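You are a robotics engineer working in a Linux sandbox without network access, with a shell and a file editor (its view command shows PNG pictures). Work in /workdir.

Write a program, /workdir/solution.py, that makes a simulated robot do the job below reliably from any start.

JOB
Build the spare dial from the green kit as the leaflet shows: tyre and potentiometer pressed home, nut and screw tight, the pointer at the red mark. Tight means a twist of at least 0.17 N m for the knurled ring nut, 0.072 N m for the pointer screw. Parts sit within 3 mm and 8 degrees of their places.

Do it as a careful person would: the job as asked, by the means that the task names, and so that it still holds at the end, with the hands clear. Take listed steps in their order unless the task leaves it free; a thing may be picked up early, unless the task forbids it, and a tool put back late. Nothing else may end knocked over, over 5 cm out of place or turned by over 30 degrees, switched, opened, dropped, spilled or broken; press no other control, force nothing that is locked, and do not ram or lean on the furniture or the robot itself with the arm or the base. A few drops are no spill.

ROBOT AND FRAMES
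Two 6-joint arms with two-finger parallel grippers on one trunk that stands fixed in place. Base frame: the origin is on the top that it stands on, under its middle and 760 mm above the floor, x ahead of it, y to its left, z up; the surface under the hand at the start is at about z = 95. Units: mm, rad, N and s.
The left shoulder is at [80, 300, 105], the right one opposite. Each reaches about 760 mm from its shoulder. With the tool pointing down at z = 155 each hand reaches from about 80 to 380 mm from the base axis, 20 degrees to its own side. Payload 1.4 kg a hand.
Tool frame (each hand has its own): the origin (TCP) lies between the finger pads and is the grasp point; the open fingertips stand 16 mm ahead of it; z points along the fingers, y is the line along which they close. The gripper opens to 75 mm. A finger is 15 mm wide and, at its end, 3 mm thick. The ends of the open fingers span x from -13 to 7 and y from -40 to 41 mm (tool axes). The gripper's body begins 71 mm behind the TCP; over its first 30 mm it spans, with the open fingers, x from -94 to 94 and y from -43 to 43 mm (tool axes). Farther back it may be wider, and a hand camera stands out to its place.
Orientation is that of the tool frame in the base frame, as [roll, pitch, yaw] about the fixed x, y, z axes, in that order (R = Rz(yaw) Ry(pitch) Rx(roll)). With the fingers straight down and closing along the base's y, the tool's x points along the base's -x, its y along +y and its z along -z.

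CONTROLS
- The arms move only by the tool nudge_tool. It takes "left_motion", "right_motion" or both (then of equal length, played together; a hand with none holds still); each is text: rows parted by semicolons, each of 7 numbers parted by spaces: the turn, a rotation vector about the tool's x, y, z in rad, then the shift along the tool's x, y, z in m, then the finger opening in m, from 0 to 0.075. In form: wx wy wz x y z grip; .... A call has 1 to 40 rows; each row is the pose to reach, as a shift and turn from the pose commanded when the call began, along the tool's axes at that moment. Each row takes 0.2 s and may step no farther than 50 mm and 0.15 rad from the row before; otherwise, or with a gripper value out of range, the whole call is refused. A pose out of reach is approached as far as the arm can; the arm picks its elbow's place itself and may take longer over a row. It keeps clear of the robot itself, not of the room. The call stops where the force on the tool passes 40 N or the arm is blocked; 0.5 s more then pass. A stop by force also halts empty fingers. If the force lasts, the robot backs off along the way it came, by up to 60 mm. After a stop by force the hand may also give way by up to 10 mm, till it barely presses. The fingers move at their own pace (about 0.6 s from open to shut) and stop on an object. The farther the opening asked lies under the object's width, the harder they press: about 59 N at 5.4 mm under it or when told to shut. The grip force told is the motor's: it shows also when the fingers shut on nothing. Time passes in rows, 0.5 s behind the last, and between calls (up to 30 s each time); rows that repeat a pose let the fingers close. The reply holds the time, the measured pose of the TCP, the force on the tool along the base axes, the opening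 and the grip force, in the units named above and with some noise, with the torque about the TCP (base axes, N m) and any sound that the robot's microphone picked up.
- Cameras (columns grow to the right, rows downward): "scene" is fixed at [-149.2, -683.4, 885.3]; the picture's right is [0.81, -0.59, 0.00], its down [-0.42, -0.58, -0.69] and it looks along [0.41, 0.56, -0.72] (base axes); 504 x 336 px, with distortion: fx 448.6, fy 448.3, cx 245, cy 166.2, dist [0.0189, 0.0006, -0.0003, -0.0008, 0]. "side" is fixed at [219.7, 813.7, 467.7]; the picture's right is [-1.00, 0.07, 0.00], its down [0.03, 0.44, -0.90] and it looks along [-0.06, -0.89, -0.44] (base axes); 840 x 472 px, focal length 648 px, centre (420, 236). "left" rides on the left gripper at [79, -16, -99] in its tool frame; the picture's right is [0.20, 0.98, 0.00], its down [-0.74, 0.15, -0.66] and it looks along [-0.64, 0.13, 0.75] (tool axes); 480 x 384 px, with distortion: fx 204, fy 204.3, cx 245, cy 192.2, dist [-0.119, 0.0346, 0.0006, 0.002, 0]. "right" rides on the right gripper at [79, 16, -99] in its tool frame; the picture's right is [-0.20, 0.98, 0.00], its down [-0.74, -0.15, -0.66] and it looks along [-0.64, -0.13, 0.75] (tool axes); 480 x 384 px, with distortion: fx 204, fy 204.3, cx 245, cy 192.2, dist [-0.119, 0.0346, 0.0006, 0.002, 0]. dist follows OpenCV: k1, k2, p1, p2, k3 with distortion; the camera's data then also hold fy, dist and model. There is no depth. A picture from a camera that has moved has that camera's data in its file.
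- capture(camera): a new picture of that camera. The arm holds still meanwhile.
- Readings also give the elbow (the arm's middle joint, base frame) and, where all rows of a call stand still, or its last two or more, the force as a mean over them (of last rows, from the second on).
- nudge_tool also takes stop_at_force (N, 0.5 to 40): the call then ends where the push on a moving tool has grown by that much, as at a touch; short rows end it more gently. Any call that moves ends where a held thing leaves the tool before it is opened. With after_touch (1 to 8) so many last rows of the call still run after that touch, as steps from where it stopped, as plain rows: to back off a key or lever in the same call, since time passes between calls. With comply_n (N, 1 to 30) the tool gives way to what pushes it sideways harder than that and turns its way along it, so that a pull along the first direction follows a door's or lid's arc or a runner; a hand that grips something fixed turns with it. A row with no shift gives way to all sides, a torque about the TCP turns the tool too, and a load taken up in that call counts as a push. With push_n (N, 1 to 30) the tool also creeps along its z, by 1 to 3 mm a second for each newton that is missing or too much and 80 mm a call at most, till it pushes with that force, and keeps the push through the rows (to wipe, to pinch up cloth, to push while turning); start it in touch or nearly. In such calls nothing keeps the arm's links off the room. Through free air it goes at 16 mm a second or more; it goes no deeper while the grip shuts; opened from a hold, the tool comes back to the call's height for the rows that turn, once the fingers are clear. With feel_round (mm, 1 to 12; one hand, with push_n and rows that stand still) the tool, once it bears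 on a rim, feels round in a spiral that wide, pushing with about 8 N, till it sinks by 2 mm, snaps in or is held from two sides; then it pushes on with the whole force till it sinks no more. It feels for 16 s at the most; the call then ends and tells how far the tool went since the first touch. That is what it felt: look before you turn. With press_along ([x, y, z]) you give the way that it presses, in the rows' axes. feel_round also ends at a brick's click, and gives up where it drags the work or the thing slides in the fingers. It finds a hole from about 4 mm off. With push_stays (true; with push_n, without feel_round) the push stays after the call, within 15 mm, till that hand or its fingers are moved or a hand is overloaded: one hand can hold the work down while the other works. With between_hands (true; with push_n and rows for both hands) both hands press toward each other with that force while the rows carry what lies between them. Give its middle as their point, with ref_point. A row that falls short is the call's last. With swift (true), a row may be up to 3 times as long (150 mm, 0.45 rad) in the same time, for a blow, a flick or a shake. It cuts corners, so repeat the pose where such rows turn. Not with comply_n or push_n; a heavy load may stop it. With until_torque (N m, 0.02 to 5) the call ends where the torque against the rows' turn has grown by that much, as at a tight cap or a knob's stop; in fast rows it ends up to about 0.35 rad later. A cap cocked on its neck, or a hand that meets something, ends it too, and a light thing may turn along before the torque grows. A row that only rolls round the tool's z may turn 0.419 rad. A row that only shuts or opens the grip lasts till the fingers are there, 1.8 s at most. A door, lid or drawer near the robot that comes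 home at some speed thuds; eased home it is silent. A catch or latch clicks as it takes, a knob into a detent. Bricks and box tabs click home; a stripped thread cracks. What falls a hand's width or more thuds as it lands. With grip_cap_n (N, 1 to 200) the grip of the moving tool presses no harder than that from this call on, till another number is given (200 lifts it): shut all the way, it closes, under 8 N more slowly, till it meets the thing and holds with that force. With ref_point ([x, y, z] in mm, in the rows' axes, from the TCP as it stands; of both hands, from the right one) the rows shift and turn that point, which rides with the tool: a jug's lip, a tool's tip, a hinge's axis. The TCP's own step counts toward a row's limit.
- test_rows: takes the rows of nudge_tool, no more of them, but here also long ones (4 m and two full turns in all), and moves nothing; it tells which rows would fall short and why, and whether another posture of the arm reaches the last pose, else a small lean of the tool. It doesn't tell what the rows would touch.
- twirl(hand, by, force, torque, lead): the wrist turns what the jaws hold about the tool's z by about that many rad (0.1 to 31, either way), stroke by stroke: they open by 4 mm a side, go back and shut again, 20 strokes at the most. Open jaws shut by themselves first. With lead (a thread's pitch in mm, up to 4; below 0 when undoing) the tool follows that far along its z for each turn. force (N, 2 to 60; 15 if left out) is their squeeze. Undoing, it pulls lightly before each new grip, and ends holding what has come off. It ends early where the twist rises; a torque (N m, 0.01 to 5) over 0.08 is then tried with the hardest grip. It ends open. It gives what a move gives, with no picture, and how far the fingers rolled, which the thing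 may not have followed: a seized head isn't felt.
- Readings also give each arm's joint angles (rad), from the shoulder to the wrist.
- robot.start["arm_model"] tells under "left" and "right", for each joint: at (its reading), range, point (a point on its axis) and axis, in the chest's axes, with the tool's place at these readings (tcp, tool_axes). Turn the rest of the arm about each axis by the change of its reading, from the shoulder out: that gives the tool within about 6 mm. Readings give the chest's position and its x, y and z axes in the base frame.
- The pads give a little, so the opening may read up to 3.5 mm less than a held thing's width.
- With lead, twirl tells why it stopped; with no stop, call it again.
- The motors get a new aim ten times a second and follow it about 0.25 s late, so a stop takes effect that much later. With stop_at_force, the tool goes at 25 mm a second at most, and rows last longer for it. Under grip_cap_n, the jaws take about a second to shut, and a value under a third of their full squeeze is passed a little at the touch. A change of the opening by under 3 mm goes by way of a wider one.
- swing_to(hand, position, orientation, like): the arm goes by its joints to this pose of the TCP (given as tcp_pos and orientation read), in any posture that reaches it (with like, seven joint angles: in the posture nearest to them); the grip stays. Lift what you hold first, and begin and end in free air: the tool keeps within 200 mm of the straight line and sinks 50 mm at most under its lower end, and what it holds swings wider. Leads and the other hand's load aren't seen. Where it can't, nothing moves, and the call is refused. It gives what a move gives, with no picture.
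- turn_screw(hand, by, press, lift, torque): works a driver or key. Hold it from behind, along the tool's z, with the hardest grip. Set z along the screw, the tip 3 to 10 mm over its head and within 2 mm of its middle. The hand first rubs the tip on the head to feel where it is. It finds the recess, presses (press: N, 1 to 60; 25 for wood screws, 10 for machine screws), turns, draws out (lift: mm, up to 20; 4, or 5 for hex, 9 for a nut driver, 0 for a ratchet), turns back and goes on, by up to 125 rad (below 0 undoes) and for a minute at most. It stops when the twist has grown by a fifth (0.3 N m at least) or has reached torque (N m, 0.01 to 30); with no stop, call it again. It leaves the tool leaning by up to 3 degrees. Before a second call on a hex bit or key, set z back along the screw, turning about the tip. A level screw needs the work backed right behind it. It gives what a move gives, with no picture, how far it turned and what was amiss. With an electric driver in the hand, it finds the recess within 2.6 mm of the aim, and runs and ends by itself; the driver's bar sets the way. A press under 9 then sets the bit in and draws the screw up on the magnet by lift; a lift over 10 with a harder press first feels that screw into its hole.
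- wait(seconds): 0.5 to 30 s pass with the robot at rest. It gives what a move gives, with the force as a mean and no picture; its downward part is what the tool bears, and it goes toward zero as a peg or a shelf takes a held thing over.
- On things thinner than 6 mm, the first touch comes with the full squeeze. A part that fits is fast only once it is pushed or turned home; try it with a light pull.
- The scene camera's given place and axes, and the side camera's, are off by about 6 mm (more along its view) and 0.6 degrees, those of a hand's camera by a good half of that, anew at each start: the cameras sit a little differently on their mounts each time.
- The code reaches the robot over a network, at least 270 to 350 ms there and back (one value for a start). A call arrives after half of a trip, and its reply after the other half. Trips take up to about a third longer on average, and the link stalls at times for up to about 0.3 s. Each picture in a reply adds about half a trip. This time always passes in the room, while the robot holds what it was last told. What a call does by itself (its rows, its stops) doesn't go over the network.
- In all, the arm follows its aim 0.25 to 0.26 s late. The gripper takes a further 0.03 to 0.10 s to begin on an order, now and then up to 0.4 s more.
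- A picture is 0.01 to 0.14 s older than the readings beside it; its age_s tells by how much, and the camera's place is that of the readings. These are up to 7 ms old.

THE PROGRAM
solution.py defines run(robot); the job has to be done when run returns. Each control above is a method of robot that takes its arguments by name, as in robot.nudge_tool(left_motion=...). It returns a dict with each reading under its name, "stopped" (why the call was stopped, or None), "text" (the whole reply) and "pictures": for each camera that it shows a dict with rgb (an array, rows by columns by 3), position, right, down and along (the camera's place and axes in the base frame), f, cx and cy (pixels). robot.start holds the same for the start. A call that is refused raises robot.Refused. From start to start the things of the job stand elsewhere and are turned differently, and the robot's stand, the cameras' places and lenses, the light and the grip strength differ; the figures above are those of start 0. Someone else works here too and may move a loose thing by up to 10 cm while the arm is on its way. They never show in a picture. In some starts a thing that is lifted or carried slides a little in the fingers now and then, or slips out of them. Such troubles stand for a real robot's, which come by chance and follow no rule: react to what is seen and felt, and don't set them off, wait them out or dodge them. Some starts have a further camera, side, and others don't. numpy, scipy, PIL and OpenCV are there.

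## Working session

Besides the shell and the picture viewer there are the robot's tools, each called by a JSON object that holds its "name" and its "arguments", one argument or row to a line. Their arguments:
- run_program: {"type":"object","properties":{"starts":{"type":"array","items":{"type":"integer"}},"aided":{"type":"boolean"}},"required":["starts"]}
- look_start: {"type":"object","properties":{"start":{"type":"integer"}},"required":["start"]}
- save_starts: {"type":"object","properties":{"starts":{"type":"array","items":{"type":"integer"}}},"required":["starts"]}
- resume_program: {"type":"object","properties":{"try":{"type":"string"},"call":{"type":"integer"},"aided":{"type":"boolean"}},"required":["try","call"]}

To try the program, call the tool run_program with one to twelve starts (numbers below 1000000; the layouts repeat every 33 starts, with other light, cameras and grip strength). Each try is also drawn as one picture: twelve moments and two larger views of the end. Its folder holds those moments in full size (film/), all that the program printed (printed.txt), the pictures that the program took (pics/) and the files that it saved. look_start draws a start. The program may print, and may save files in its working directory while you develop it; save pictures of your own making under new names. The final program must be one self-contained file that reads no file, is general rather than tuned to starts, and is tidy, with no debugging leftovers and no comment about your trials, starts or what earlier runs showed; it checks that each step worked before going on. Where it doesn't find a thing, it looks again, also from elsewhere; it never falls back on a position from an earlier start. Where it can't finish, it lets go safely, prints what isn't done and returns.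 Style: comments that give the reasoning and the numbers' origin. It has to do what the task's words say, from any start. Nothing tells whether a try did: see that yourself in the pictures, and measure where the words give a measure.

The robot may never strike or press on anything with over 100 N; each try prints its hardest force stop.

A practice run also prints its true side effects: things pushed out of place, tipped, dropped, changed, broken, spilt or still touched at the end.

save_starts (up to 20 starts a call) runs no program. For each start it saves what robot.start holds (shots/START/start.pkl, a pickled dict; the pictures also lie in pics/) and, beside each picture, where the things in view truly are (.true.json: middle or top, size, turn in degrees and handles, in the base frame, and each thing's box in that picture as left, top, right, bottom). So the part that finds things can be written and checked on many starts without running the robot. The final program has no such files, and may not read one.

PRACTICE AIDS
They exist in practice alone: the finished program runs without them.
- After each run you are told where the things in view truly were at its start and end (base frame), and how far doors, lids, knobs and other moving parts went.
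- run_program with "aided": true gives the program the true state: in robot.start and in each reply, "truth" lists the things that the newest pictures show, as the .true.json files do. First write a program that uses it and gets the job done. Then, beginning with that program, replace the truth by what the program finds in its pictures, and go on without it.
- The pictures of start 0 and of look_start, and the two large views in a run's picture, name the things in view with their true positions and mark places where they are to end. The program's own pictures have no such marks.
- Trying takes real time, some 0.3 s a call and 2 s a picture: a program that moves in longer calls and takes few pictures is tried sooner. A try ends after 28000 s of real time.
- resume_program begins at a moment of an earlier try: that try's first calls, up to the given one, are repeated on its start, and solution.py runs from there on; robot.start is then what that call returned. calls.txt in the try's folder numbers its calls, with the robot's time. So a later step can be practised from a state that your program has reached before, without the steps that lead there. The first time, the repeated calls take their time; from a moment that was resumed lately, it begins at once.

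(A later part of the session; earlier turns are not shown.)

```bash
cd /workdir && ls -la . src dev && wc -l src/*.py && cat dev/mk.sh && cat dev/e9.py
```

```text
.:
total 156
drwxr-xr-x 11 agent agent   4096 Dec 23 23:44 .
drwxr-xr-x 22 root  root    4096 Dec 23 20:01 ..
drwxr-xr-x  2 agent agent   4096 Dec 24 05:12 __pycache__
drwxr-xr-x  2 agent agent   4096 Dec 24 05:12 dev
drwxr-xr-x  3 agent agent   4096 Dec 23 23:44 old
drwxr-xr-x  2 agent agent   4096 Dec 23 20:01 pics
drwxr-xr-x 41 agent agent   4096 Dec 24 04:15 runs
drwxr-xr-x 35 agent agent   4096 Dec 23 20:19 shots
-rw-r--r--  1 agent agent 113303 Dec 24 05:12 solution.py
drwxr-xr-x  2 agent agent   4096 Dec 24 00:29 src
drwxr-xr-x  3 agent agent   4096 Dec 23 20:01 start0
drwxr-xr-x  2 agent agent   4096 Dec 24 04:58 v

dev:
total 98904
drwxr-xr-x  2 agent agent     4096 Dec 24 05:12 .
drwxr-xr-x 11 agent agent     4096 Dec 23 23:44 ..
-rw-r--r--  1 agent agent     5562 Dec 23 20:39 Ts1.pkl
-rw-r--r--  1 agent agent     5852 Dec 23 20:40 Ts2.pkl
-rw-r--r--  1 agent agent     1968 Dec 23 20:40 armfit.py
-rw-r--r--  1 agent agent      460 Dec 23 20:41 armfit2.py
-rw-r--r--  1 agent agent     1628 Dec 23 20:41 armfit3.py
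-rw-r--r--  1 agent agent  8078528 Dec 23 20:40 atlas.npy
-rw-r--r--  1 agent agent     3195 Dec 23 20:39 ba1.py
-rw-r--r--  1 agent agent     2303 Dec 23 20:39 ba2.py
-rw-r--r--  1 agent agent     2162 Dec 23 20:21 base0.py
-rw-r--r--  1 agent agent     1680 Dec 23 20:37 cam0.py
-rw-r--r--  1 agent agent     2162 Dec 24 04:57 cp.py
-rw-r--r--  1 agent agent     3057 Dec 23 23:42 dims.py
-rw-r--r--  1 agent agent     1645 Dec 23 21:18 dv.py
-rw-r--r--  1 agent agent     1192 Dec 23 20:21 e1.py
-rw-r--r--  1 agent agent     2959 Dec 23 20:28 e2.py
-rw-r--r--  1 agent agent     2031 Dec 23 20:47 e3.py
-rw-r--r--  1 agent agent     1533 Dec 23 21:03 e4.py
-rw-r--r--  1 agent agent     4172 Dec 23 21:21 e5.py
-rw-r--r--  1 agent agent     2334 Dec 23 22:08 e6.py
-rw-r--r--  1 agent agent     5692 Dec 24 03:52 e7.py
-rw-r--r--  1 agent agent     6661 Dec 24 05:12 e8.py
-rw-r--r--  1 agent agent     8141 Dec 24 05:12 e9.py
-rw-r--r--  1 agent agent      316 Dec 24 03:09 ed.py
-rw-r--r--  1 agent agent     2895 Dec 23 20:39 edge0.py
-rw-r--r--  1 agent agent     2855 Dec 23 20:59 fing.pkl
-rw-r--r--  1 agent agent      637 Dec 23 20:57 fing0.py
-rw-r--r--  1 agent agent     3623 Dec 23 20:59 fing1.py
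-rw-r--r--  1 agent agent     1715 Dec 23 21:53 fixed.py
-rw-r--r--  1 agent agent     1746 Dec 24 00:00 fnd.py
-rw-r--r--  1 agent agent      802 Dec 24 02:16 holds.py
-rw-r--r--  1 agent agent     1482 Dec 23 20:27 kin0.py
-rw-r--r--  1 agent agent     1781 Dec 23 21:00 kp.py
-rw-r--r--  1 agent agent     1579 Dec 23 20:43 labels.txt
-rw-r--r--  1 agent agent      905 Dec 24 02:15 lg.py
-rwxr-xr-x  1 agent agent      161 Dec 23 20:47 mk.sh
-rw-r--r--  1 agent agent     1961 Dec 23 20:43 mklabels.py
-rw-r--r--  1 agent agent      873 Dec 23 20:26 mont.py
-rw-r--r--  1 agent agent     2122 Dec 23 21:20 rec.py
-rw-r--r--  1 agent agent      711 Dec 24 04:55 sc.py
-rw-r--r--  1 agent agent     4496 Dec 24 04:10 sim.py
-rw-r--r--  1 agent agent     1946 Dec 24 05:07 sim2.py
-rw-r--r--  1 agent agent      525 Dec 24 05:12 t.py
-rw-r--r--  1 agent agent      648 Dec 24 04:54 tr.py
-rw-r--r--  1 agent agent 92983671 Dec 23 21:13 views5.pkl

src:
total 124
drwxr-xr-x  2 agent agent  4096 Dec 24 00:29 .
drwxr-xr-x 11 agent agent  4096 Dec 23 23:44 ..
-rw-r--r--  1 agent agent  7862 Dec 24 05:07 a_core.py
-rw-r--r--  1 agent agent  7844 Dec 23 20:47 b_board.py
-rw-r--r--  1 agent agent 16504 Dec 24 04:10 c_arm.py
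-rw-r--r--  1 agent agent 10621 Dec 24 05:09 d_shapes.py
-rw-r--r--  1 agent agent 14093 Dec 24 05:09 e_see.py
-rw-r--r--  1 agent agent 10674 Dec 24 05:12 f_cell.py
-rw-r--r--  1 agent agent  7807 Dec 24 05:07 g_find.py
-rw-r--r--  1 agent agent 17096 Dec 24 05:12 h_handle.py
-rw-r--r--  1 agent agent 10539 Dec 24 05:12 i_job.py
   208 src/a_core.py
   147 src/b_board.py
   346 src/c_arm.py
   218 src/d_shapes.py
   276 src/e_see.py
   190 src/f_cell.py
   163 src/g_find.py
   339 src/h_handle.py
   204 src/i_job.py
  2091 total
#!/bin/bash
# mk.sh experiment.py : a development build
cd /workdir; cat src/[a-y]_*.py dev/rec.py dev/$1 > solution.py; python3 -m py_compile solution.py; date
import sys, glob, os
STEP, KY, ID, NL, LIMIT, T0, LINE = [0], [50], {}, [0], 1900, [0], []
VERB = open('verbose.txt', 'w')
def say(*a): print(*a, file=VERB, flush=True)
def note(*a): say(*a); LINE.append(' '.join(map(str, a)).strip())
def brief(r): return (r.get('heard') or '') + ' ' + (extra(r)[:50] if r['stopped'] or 'out of reach' in r['text'] else '')
def instrument(robot):
    look0, send0 = Hand.look, Hand.send
    N = lambda: len(robot.log) - 1
    def look(h):
        hold = h.hold if h.held else None
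        v = look0(h)
        robot.mark(tag=sys._getframe(2).f_code.co_name+' '+str(STEP[0]), T=v.T, tool=v.tool, side=h.side, width=h.width, seat=h.camera_seat(), hold=h.hold if h.held else None, held=h.held and h.held.name, located=v.located)
        if not v.located:
            NL[0] += 1
            (note if NL[0] < 4 else say)(f'[NL{N()}]')
        if h.reply['time'] > T0[0] + LIMIT: raise SystemError('time limit')
        if hold is not None and norm(between(hold, h.hold)[:3]) > .7: (say if h.held.name == 'screwdriver' else note)(f'[hold{N()}', (between(hold, h.hold)*[1,1,1,57,57,57]).round().astype(int), ']')
        return v
    def send(h, aims, openings=None, **o):
        try: return send0(h, aims, openings, **o)
        finally:
            r = h.reply; fn = sys._getframe(2).f_code.co_name
            robot.mark(fn=fn, tool=h.tool, side=h.side)
            if r['stopped'] and 'stop_at_force' not in o and 'until_torque' not in o or r.get('heard') or 'out of reach' in r['text']:
                (say if fn == 'mount' and 'snap' in (r.get('heard') or '') else note)('[%d %s %s]' % (N(), fn, brief(r)))
    Hand.look, Hand.send = look, send
    def wrap_(cls, name, after):
        f = getattr(cls, name)
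        def g(*a, **k):
            r = f(*a, **k); after(r, *a, **k); return r
        setattr(cls, name, g)
    def tr(name):
        t = robot.truth.get(TN.get(name, 'green stubby screwdriver'))
        return '' if not t else f"true {np.array(t['centre'])-[265,KY[0],0]} {wrap((t['yaw']+90)*DEG)/DEG:.0f} t{t['tilt']} z{t['foot_top_z'][0]}"
    def took(h, j, p):
        say(f'  take{N()} {h.side[0]} hd{heading_of(h.tool)/DEG:.0f} tilt{np.arccos(-h.tool[2,2])/DEG:.0f} w{h.width} hold', apply(h.hold, (0,0,p.tips)))
        LINE.append(h.side[0] + (f'/{np.arccos(-h.tool[2,2])/DEG:.0f}' if h.tool[2,2] > -.99 else ''))
    wrap_(Handler, 'take', took)
    def lowered(r, j, h, T, f):
        say(f'  lower{N()} hd{heading_of(h.tool)/DEG:.0f}', (h.load[:3,3]-np.r_[T[:2,3],0]).round(1), 'S' if h.reply['stopped'] else '-'); LINE.append('v')
    wrap_(Handler, 'lower', lowered)
    wrap_(Handler, 'stand_up', lambda r, j, h: note('stood'))
    wrap_(Scout, 'find', lambda r, j, p: p.views and ID.get(p.name) is not p.views[0] and (ID.update({p.name: p.views[0]}), say(f'  found{N()} {p.name[:7]}', p.T[:3,3], f'{yaw_of(p.T)/DEG:.0f} t{tilt_of(p.T)/DEG:.0f}', tr(p.name))))
    def seat(r, j, v, p, goal):
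        say('  seat', r[0][0], r[1][0], r[1][1][2,3], tr(p.name)); LINE.append(f'{r[0][0]*100:.0f}:{r[1][0]*100:.0f}')
    wrap_(Job, 'heights_seen', seat)
    def swept(r, j, h, mid, end, step, op, **k):
        if k: say(f'  sweep{N()} {r} {step} w{h.width}', tr('nut')); LINE.append('S' if r else '-')
    wrap_(Job, 'sweep', swept)
    def bit(r, j, h, z, *a, **k):
        if k:
            t = robot.truth.get('pointer screw', {}); LINE.append('S' if r else '-')
            say(f"  bit{N()} {k['until_torque']} {'S' if r else '-'} turn{j.bit_turn(h):.2f}", (h.load[:3,3]-j.dial.T[:3,3]).round(1), f'tilt{np.arccos(-h.tool[2,2])/DEG:.0f} F{h.reply[h.side+"_force"][2]}', h.hold[:3,3].round(1), t.get('yaw'), t.get('foot_top_z'))
    wrap_(Job, 'turn_bit', bit)
    return tr
def key(r): return str([np.round(r[k], 1).tolist() for k in ('time', 'left_tcp_pos', 'right_tcp_pos')])
class REC0: start = None
def flush():
    sys.stdout.write(' '.join(LINE).replace('- -', '--').replace('- -', '--').replace('v v', 'vv').replace('v v', 'vv') + '\n'); LINE.clear()
def save_cp(robot, job, steps, i, name):
    _P(open(f'cp_{name}.pkl', 'wb')).dump(((job, steps, KY[0], i), REC.truth))
    open(f'cp_{name}.txt', 'w').write(key(next(e['r'] for e in robot.log[::-1] if 'left_tcp_pos' in e['r'])))
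    return max(i for i, e in enumerate(robot.log) if 'left_tcp_pos' in e['r'])
def main(robot):
    global print
    print0 = print
    print = lambda *a, **k: print0(*a, **k) if k else note('<', *a, f'@{len(robot.log)-1}>')
    T0[0] = robot.start['time']
    if T0[0] > 1: REC0.start = pickle.load(open('/workdir/shots/0/start.pkl', 'rb'))
    tr = instrument(robot)
    if T0[0] > 1:
        for f in sorted(glob.glob('/workdir/runs/*/cp_*.txt'))[::-1]:
            if np.abs(np.hstack(eval(open(f).read())) - np.hstack(eval(key(robot.start)))).max() < 2.5: break
        else: raise SystemError('no checkpoint')
        job, steps, KY[0], *first = restore(f[:-3]+'pkl'); first = first[0] if first else int(f[-5])
        fresh = {p.name: p for p in kit_parts()}
        for i, (name, step, part) in enumerate(steps):
            for k in ('solids','tips','width','opening','entry','home','press','flats','keyed','stand','proof','sunk','waist'):
                setattr(part, k, getattr(fresh[part.name], k))
        parts = job.parts; job.parts = list(dict.fromkeys(p for _, _, p in steps)); steps = job.steps(); job.parts = parts
        for o, f in [(job, Job(REC0, np.eye(4)))] + list(zip(job.hands, Job(REC0, np.eye(4)).hands)):
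            if not hasattr(o, 'sightings'): o.sightings = 5
            for k, v in f.__dict__.items(): o.__dict__.setdefault(k, v)
    else:
        st = robot.start
        kit = find_board([View(st['pictures'][c]) for c in ('scene','side') if c in st['pictures']])
        KY[0] = 50*round(kit[1,3]/50)
        job = Job(robot, kit); job.survey(); steps = job.steps(); first = 0
        for p in job.parts:
            if not p.stand and p.T is None: note('not in survey', p.name)
    rec0, count, i = Job.recover, [0], 0
    def recover(j, p):
        count[0] += 1
        note(f'(cp@{save_cp(robot, job, steps, i, "t%d" % count[0])})'); rec0(j, p)
    Job.recover = recover
    try:
        if 'prepare' in globals(): first = prepare(robot, job, steps, first)
        for i, (name, step, part) in enumerate(steps):
            if i < first: continue
            STEP[0] = name
            note(f"|{i}@{save_cp(robot, job, steps, i, i)}"); say(name, max(h.reply['time'] for h in job.hands))
            job.persist(step, part, tries=4)
            if i == globals().get('LAST'): return
        for h in job.hands: job.park(h)
        note('DONE')
    finally:
        flush()

def prepare(robot, job, steps, first):
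    if T0[0] > 1: return first
    rng = np.random.default_rng(int(abs(robot.start['left_force'][0]*1000 + robot.start['right_tcp_pos'][2]*10)))
    send1, ARM = Hand.send, [0]
    def send(h, aims, openings=None, **o):
        if ARM[0] and h.held and sys._getframe(1).f_code.co_name == 'travel':
            ARM[0] = 0; k = int(rng.integers(1, max(2, len(aims) - 2))); aims = list(aims) + [aims[-1]] * 5
            openings = [h.opening] * k + [h.width + 9] * 3 + [0] * (len(aims) - k - 3)
        return send1(h, aims, openings, **o)
    Hand.send = send
    P = {p.name: p for p in job.parts}
    for n in DROPS[int(rng.integers(len(DROPS)))]:
        p = P[n]; STEP[0] = 'drop ' + n; note(f'|{n}@{len(robot.log)}')
        def step(p):
            hand, goal = job.bring(p)
            if ARM[0]:
                job.align(hand, lambda z: job.dial.T @ upright((0,0,z), yaw_of(inv(job.dial.T) @ goal)), p.entry + 3)
            if n == 'screwdriver': job.put_back(p)
            else: job.stand_up(hand)
        ARM[0] = 1
        try: job.persist(step, p, tries=4); note('OK')
        except Trouble:
            note('FAILED')
            if any(h.held for h in job.hands): break
            job.parts.remove(p)
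        flush()
    return 99
DROPS = [['screwdriver', 'potentiometer', 'tyre', 'nut', 'pointer', 'scale', 'washer', 'screw'], ['screwdriver', 'screw', 'washer', 'pointer', 'nut', 'scale', 'potentiometer', 'tyre']]
```

```bash
cd /workdir && cat src/a_core.py src/b_board.py
```

```text
import copy
from dataclasses import dataclass
from itertools import product

import cv2
import numpy as np
from scipy.spatial.transform import Rotation

DEG = np.pi / 180
EX, EY, EZ = np.eye(3)


class Trouble(Exception):
    """A step that cannot be finished as things stand."""


# ---------------------------------------------------------------------------- geometry

def pose(p=(0, 0, 0), R=None):
    T = np.eye(4)
    T[:3, 3] = p
    if R is not None:
        T[:3, :3] = R
    return T


def inv(T):
    return pose(-T[:3, :3].T @ T[:3, 3], T[:3, :3].T)


def rot(v):
    return cv2.Rodrigues(np.asarray(v, float))[0]


def turn_of(R):
    return Rotation.from_matrix(R).as_rotvec()


def apply(T, P):
    return np.asarray(P, float) @ T[:3, :3].T + T[:3, 3]


def moved(T, x):
    """T shifted by x[:3] and turned about its own origin by x[3:], both in the outer frame."""
    return pose(T[:3, 3] + x[:3], rot(x[3:6]) @ T[:3, :3])


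def shifted(T, d):
    return pose(T[:3, 3] + d, T[:3, :3])


def between(A, B):
    """The x for which moved(A, x) is B."""
    return np.r_[B[:3, 3] - A[:3, 3], turn_of(B[:3, :3] @ A[:3, :3].T)]


def upright(p, yaw=0.0):
    return pose(p, rot(EZ * yaw))


def pointing_down(p, yaw=0.0, pitch=0.0):
    """A tool pose. Its camera looks toward the heading yaw; pitch tips the fingers that way."""
    return pose(p, rot(EZ * yaw) @ rot(-EY * pitch) @ np.diag([-1.0, 1, -1]))


def level(heading):
    return np.stack([np.cos(heading), np.sin(heading), 0 * heading], -1)


def yaw_of(T):
    return np.arctan2(T[1, 0] - T[0, 1], T[0, 0] + T[1, 1])


def heading_of(tool):
    return np.arctan2(-tool[0, 1], tool[1, 1])


def tilt_of(T):
    return np.arccos(np.clip(T[2, 2], -1, 1))


def wrap(a, period=2 * np.pi):
    return (a + period / 2) % period - period / 2


def norm(v):
    return np.linalg.norm(v, axis=-1)


def spread(shift, turn):
    """A pose's covariance from its deviations in mm and in degrees."""
    return np.diag(np.r_[np.ones(3) * shift, np.ones(3) * turn * DEG] ** 2)


# ---------------------------------------------------------------------------- pictures

class View:
    """A picture with its lens. T is the camera's pose, at first as the robot tells it."""

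    def __init__(self, picture):
        self.rgb = np.ascontiguousarray(picture['rgb'])
        self.img = cv2.GaussianBlur(self.rgb.astype(np.float32), (0, 0), 0.5)
        self.size = np.array(self.rgb.shape[1::-1])
        axes = np.array([picture['right'], picture['down'], picture['along']], float).T
        self.T = pose(picture['position'], Rotation.from_matrix(axes).as_matrix())
        self.f = np.array([picture['f'], picture.get('fy', picture['f'])], float)
        self.centre = np.array([picture['cx'], picture['cy']]) - 0.5
        self.dist = np.array(picture.get('dist', np.zeros(5)), float)
        self.hidden = np.zeros(self.rgb.shape[:2], np.uint8)   # pixels that show the gripper

    def project(self, P, T=None):
        T = self.T if T is None else T
        X = (np.asarray(P, float) - T[:3, 3]) @ T[:3, :3]
        depth = np.maximum(X[..., 2], 0.4 * norm(X[..., :2]) + 1e-6)   # behind: far off the picture
        x, y = X[..., 0] / depth, X[..., 1] / depth
        k1, k2, p1, p2, k3 = self.dist
        r2 = x * x + y * y
        k = 1 + r2 * (k1 + r2 * (k2 + r2 * k3))
        u = x * k + 2 * p1 * x * y + p2 * (r2 + 2 * x * x)
        v = y * k + p1 * (r2 + 2 * y * y) + 2 * p2 * x * y
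        return np.stack([u, v], -1) * self.f + self.centre

    def on_plane(self, uv, z):
        """Where the rays of these pixels meet the level plane at height z."""
        n = (np.asarray(uv, float) - self.centre) / self.f
        m = cv2.undistortPointsIter(n.reshape(-1, 1, 2), np.eye(3), self.dist, None, None,
                                    (cv2.TERM_CRITERIA_COUNT, 30, 0)).reshape(n.shape)
        ray = np.concatenate([m, np.ones(m.shape[:-1] + (1,))], -1) @ self.T[:3, :3].T
        return self.T[:3, 3] + ray * (z - self.T[2, 3]) / np.minimum(ray[..., 2:], -1e-6)

    def shows(self, uv, margin=3):
        inside = ((uv >= margin) & (uv <= self.size - 1 - margin)).all(-1)
        at = np.clip(np.round(uv), 0, self.size - 1).astype(int)
        return inside & (self.hidden[at[..., 1], at[..., 0]] == 0)

    def colours(self, uv, img=None):
        img = self.img if img is None else img
        flat = np.asarray(uv, np.float32).reshape(len(uv), -1, 2)
        out = cv2.remap(img, flat[..., 0], flat[..., 1], cv2.INTER_LINEAR,
                        borderMode=cv2.BORDER_REPLICATE)
        return out.reshape(np.shape(uv)[:-1] + img.shape[2:])


def greenness(c):
    """0.15 to 0.3 on the board in any light, about 0 on everything that touches it."""
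    return (c[..., 1] - c[..., 0]) / (c[..., 1] + c[..., 0] + 10)


def across(view, P, D, T=None):
    """The pixels of edge points P with tangents D, and their normals (to the right as seen)."""
    uv = view.project(P, T)
    t = view.project(P + 0.2 * D, T) - uv
    t /= norm(t)[:, None] + 1e-9
    return uv, np.stack([-t[:, 1], t[:, 0]], 1)


def find_edges(view, uv, n, reach, test=None):
    """Each pixel's offset along n to the best step of colour within reach, and that step's strength.

    test(before, behind) may rule steps out by the colours on their two sides."""
    s = np.arange(-reach - 2, reach + 2.01, 0.25)
    side = np.array([-1.0, 0, 1])[:, None] * np.stack([-n[:, 1], n[:, 0]], 1)[:, None, None]
    profile = view.colours(uv[:, None, None] + s[:, None, None] * n[:, None, None] + side).mean(2)
    step = norm(profile[:, 11:-5] - profile[:, 5:-11])             # over 1.5 px, the lens's blur
    before, behind, s = profile[:, :-16], profile[:, 16:], s[8:-8]
    strength = step / (norm(before + behind) / 2 + 25)
    good = strength > 0.035                                        # the grain gives up to 0.03
    good[:, [0, -1]] = False
    good[:, 1:-1] &= (step[:, 1:-1] >= step[:, :-2]) & (step[:, 1:-1] > step[:, 2:])
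    if test is not None:
        good &= test(before, behind)
    score = good * np.minimum(strength, 0.2) * np.exp(-0.5 * (s / (0.7 * reach)) ** 2)
    i, k = np.arange(len(uv)), np.clip(score.argmax(1), 1, len(s) - 2)
    a, b, c = step[i, k - 1], step[i, k], step[i, k + 1]
    offset = s[k] + 0.25 * np.clip(0.5 * (a - c) / np.minimum(a - 2 * b + c, -1e-6), -1, 1)
    return offset, strength[i, k] * good[i, k]


def fit_pose(prior, cov, measure, reaches, start=None):
    """The pose that agrees best with a prior and with marks found in pictures.

    measure(T, reach) gives a function of the pose that tells each mark's error in px, and the
    marks' deviations. Returns the pose, the information from the marks alone and their errors."""
    T = prior if start is None else start
    stiffness = np.linalg.inv(cov)
    probes = np.diag([0.05, 0.05, 0.05, 5e-4, 5e-4, 5e-4])
    for reach in reaches:
        errors, sigma = measure(T, reach)
        for _ in range(4):
            e = errors(T)
            J = np.stack([(errors(moved(T, d)) - e) / d.sum() for d in probes], 1)
            weight = 1 / (1 + (e / max(0.4, reach / 5)) ** 2) / (sigma * max(1, reach / 3)) ** 2
            info = J.T @ (J * weight[:, None])
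            T = moved(T, np.linalg.solve(info + stiffness,
                                         stiffness @ between(T, prior) - J.T @ (weight * e)))
    return T, info, errors(T)


def line(a, b, step=2.5, trim=1.0):
    """Points and tangents along a straight edge, without its very ends."""
    a, b = np.array(a, float), np.array(b, float)
    length = norm(b - a)
    along = np.linspace(trim, length - trim, max(2, int((length - 2 * trim) / step) + 1))
    return a + along[:, None] * (b - a) / length, np.tile((b - a) / length, (len(along), 1))


def joined(pieces):
    return [np.concatenate(column) for column in zip(*pieces)]


# ---------------------------------------------------------------------------- the kit's board
# Everything is planned in the kit's frame: origin on the bench under the hub, x toward the
# leaflet, y to the left. The measures come from fitting edges in many hand-camera pictures.

BOARD = (-85.0, 125.0, -250.0, 250.0)    # x from, x to, y from, y to
BOARD_TOP = 12.0
NEST = (48.5, 53.5, 25.5, 8.0, 17.0)     # its four corners: outer x, outer y, length, width, top
# The printed words: text, middle x, middle y, type size (mm to the em).
WORDS = [('DIAL', 114.0, 15.5, 17.4), ('KIT', 114.0, -22.0, 17.4), ('SCALE', 22.0, 119.0, 9.6),
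         ('SCREWDRIVER', 39.5, 209.5, 7.0), ('POINTER', 27.0, -125.5, 9.8),
         ('POTENTIOMETER', -69.5, 201.0, 7.7), ('TYRE', -69.5, 119.0, 9.6),
         ('WASHER', -70.0, -100.0, 9.6), ('RING NUT', -70.0, -158.0, 9.6),
         ('SCREW', -69.5, -212.0, 9.6)]
# The print is a bold grotesque; these are its letters' widths in thousandths of an em.
LETTER_WIDTH = dict(E=667, G=778, I=278, L=611, M=833, O=778, P=667, S=667, T=611, V=667, W=944,
                    Y=667, **{' ': 278})


def word_points(text, x, y, size):
    """Points that cover the ink of a printed word, drawn with OpenCV's stroke font."""
    scale, strips = 0.03, []                       # px to a thousandth of an em
    for letter in text:
        width = LETTER_WIDTH.get(letter, 722)
        left = 5 if letter in 'ATVWY' else 45 if letter in 'CGOS' else 70
        right = 70 if letter in 'HIMNU' else 45 if letter in 'CDEGOPS' else 10
        strip = np.zeros((round(716 * scale), round(width * scale)), np.uint8)
        if letter != ' ':
            ink = cv2.putText(np.zeros((160, 160), np.uint8), letter, (25, 130), 0, 4, 255, 19)
            u, v, w, h = cv2.boundingRect(ink)
            a, b = round(left * scale), round((width - right) * scale)
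            strip[:, a:b] = cv2.resize(ink[v:v + h, u:u + w], (b - a, len(strip)),
                                       interpolation=cv2.INTER_AREA)
        strips.append(strip)
    ink = np.hstack(strips)
    at = (np.argwhere(ink > 127) + 0.5 - np.array(ink.shape) / 2) * size / 1000 / scale
    return np.c_[x - at[:, 0], y - at[:, 1], np.full(len(at), BOARD_TOP)]


WORD_POINTS = [word_points(*word) for word in WORDS]


def find_word(view, points, T, reach):
    """How far the word is, in px, from where the camera pose T shows it; None if it isn't seen."""
    uv = view.project(points, T)
    if not view.shows(uv, reach + 4).all() or np.linalg.eigvalsh(np.cov(uv.T))[0] < 0.8:
        return None
    low = np.floor(uv.min(0)).astype(int) - 3
    size = np.ceil(uv.max(0)).astype(int) + 4 - low
    fine = np.zeros(size[::-1] * 4, np.float32)
    at = ((uv - low + 0.5) * 4).astype(int)
    np.add.at(fine, (at[:, 1], at[:, 0]), 1)
    ink = cv2.resize(cv2.GaussianBlur(fine, (0, 0), 3.4), tuple(size), interpolation=cv2.INTER_AREA)
    outline = cv2.fillConvexPoly(np.zeros(size[::-1], np.uint8),
                                 cv2.convexHull(np.round(uv - low).astype(np.int32)), 1)
    outline = cv2.dilate(outline, np.ones((5, 5), np.uint8))
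    (u0, v0), (u1, v1) = low - reach, low + size + reach
    if min(u0, v0) < 0 or u1 > view.size[0] or v1 > view.size[1]:
        return None
    window = np.log(view.img[v0:v1, u0:u1, 0] + 20)    # red parts white from green best
    match = np.nan_to_num(cv2.matchTemplate(window, ink, cv2.TM_CCOEFF_NORMED, mask=outline),
                          posinf=0, neginf=0)
    v, u = np.unravel_index(match.argmax(), match.shape)
    if match[v, u] < 0.65 or min(u, v) == 0 or max(u, v) == 2 * reach:
        return None
    m = match[v - 1:v + 2, u - 1:u + 2].astype(float)
    mixed = (m[0, 0] + m[2, 2] - m[0, 2] - m[2, 0]) / 4
    curve = np.array([[m[1, 0] - 2 * m[1, 1] + m[1, 2], mixed],
                      [mixed, m[0, 1] - 2 * m[1, 1] + m[2, 1]]]) - 1e-4 * np.eye(2)
    peak = -np.linalg.solve(curve, np.array([m[1, 2] - m[1, 0], m[2, 1] - m[0, 1]]) / 2)
    return np.array([u, v]) - reach + np.clip(peak, -1, 1)


def board_edges(eye):
    """Where the green ends, seen from eye: the board's rim and the nest. Green lies on the left."""
    x0, x1, y0, y1 = BOARD
    corners = [(x, y, BOARD_TOP) for x, y in ((x0, y0), (x1, y0), (x1, y1), (x0, y1))]
    pieces = [line(a, b, 6, 3) for a, b in zip(corners, corners[1:] + corners[:1])]
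    X, Y, length, width, top = NEST
    for sx, sy in ((1, 1), (1, -1), (-1, 1), (-1, -1)):
        path = np.array([(X - length, Y - width), (X - length, Y), (X, Y), (X, Y - length),
                         (X - width, Y - length)])[::sx * sy] * (sx, sy)
        for a, b in zip(path, path[1:]):
            faces_eye = (a[1] - b[1]) * (eye[0] - a[0]) + (b[0] - a[0]) * (eye[1] - a[1]) > 0
            z = BOARD_TOP if faces_eye else top
            pieces.append(line((*a, z), (*b, z), 2.2, 2.5))
    return joined(pieces)


def board_marks(view, T, reach):
    """The board's edges and words as found in the picture: point, pixel, normal and deviation."""
    P, D = board_edges(T[:3, 3])
    uv, n = across(view, P, D, T)
    seen = view.shows(uv)
    marks = [(np.zeros((0, 3)), np.zeros((0, 2)), np.zeros((0, 2)), np.zeros(0))]
    if seen.any():
        P, uv, n = P[seen], uv[seen], n[seen]
        offset, strength = find_edges(view, uv, n, reach,
                                      lambda a, b: greenness(a) - greenness(b) > 0.06)
        # Edges are found to 0.15 px, but neighbours err alike, so each counts for less.
        marks.append([a[strength > 0] for a in
                      (P, uv + offset[:, None] * n, n, np.full(len(P), 0.7))])
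    for points in WORD_POINTS:
        offset = find_word(view, points, T, int(reach) + 1)
        if offset is not None:
            middle = np.tile(points.mean(0), (2, 1))
            marks.append((middle, view.project(middle, T) + offset, np.eye(2), np.full(2, 0.2)))
    return joined(marks)


def fit_board(view, T, cov, reaches, start=None):
    """The camera's pose in the kit's frame, its information, and how many marks agree with it."""
    def measure(T, reach):
        P, uv, n, sigma = board_marks(view, T, reach)
        return lambda T: ((view.project(P, T) - uv) * n).sum(1), sigma

    T, info, errors = fit_pose(T, cov, measure, reaches, start)
    return T, info, int((np.abs(errors) < 0.7).sum())


def find_board(views, within=900):
    """The kit's frame in the views' frame, from the green that they show, or None."""
    cell = 3.0
    xs = ys = np.arange(-within - 270, within + 270, cell)
    grid = np.stack(np.broadcast_arrays(xs[:, None], ys, BOARD_TOP), -1)
    evidence = np.zeros(grid.shape[:2], np.float32)
    for view in views:
        uv = view.project(grid)
        c, seen = view.colours(uv), view.shows(uv)
        if seen.any():
            c = c / np.median(c[seen], 0) * 100         # most of the bench is grey
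            green = (greenness(c) > 0.1) & (c[..., 1] > c[..., 2])
            evidence += seen * np.where(green, 1, -0.25)    # an arm may hide the green
    best = (0, None)
    r = np.arange(-100, 101) * cell
    for yaw in np.arange(-60, 61, 2) * DEG:
        x = r[:, None] * np.cos(yaw) + r * np.sin(yaw)
        y = r * np.cos(yaw) - r[:, None] * np.sin(yaw)
        outside = np.max([BOARD[0] - x, x - BOARD[1], BOARD[2] - y, y - BOARD[3]], 0)
        nest = (np.abs(x) < NEST[0] - 8) & (np.abs(y) < NEST[1] - 8)
        shape = np.where(nest, -2, np.where(outside < 0, 1, -2.0 * (outside < 25)))
        score = cv2.filter2D(evidence, -1, shape.astype(np.float32), borderType=cv2.BORDER_CONSTANT)
        i, j = np.unravel_index(score.argmax(), score.shape)
        if score[i, j] > max(best[0], 1000):            # a tenth of the board, seen once
            best = (score[i, j], upright((xs[i], ys[j], 0), yaw))
    return best[1]
```

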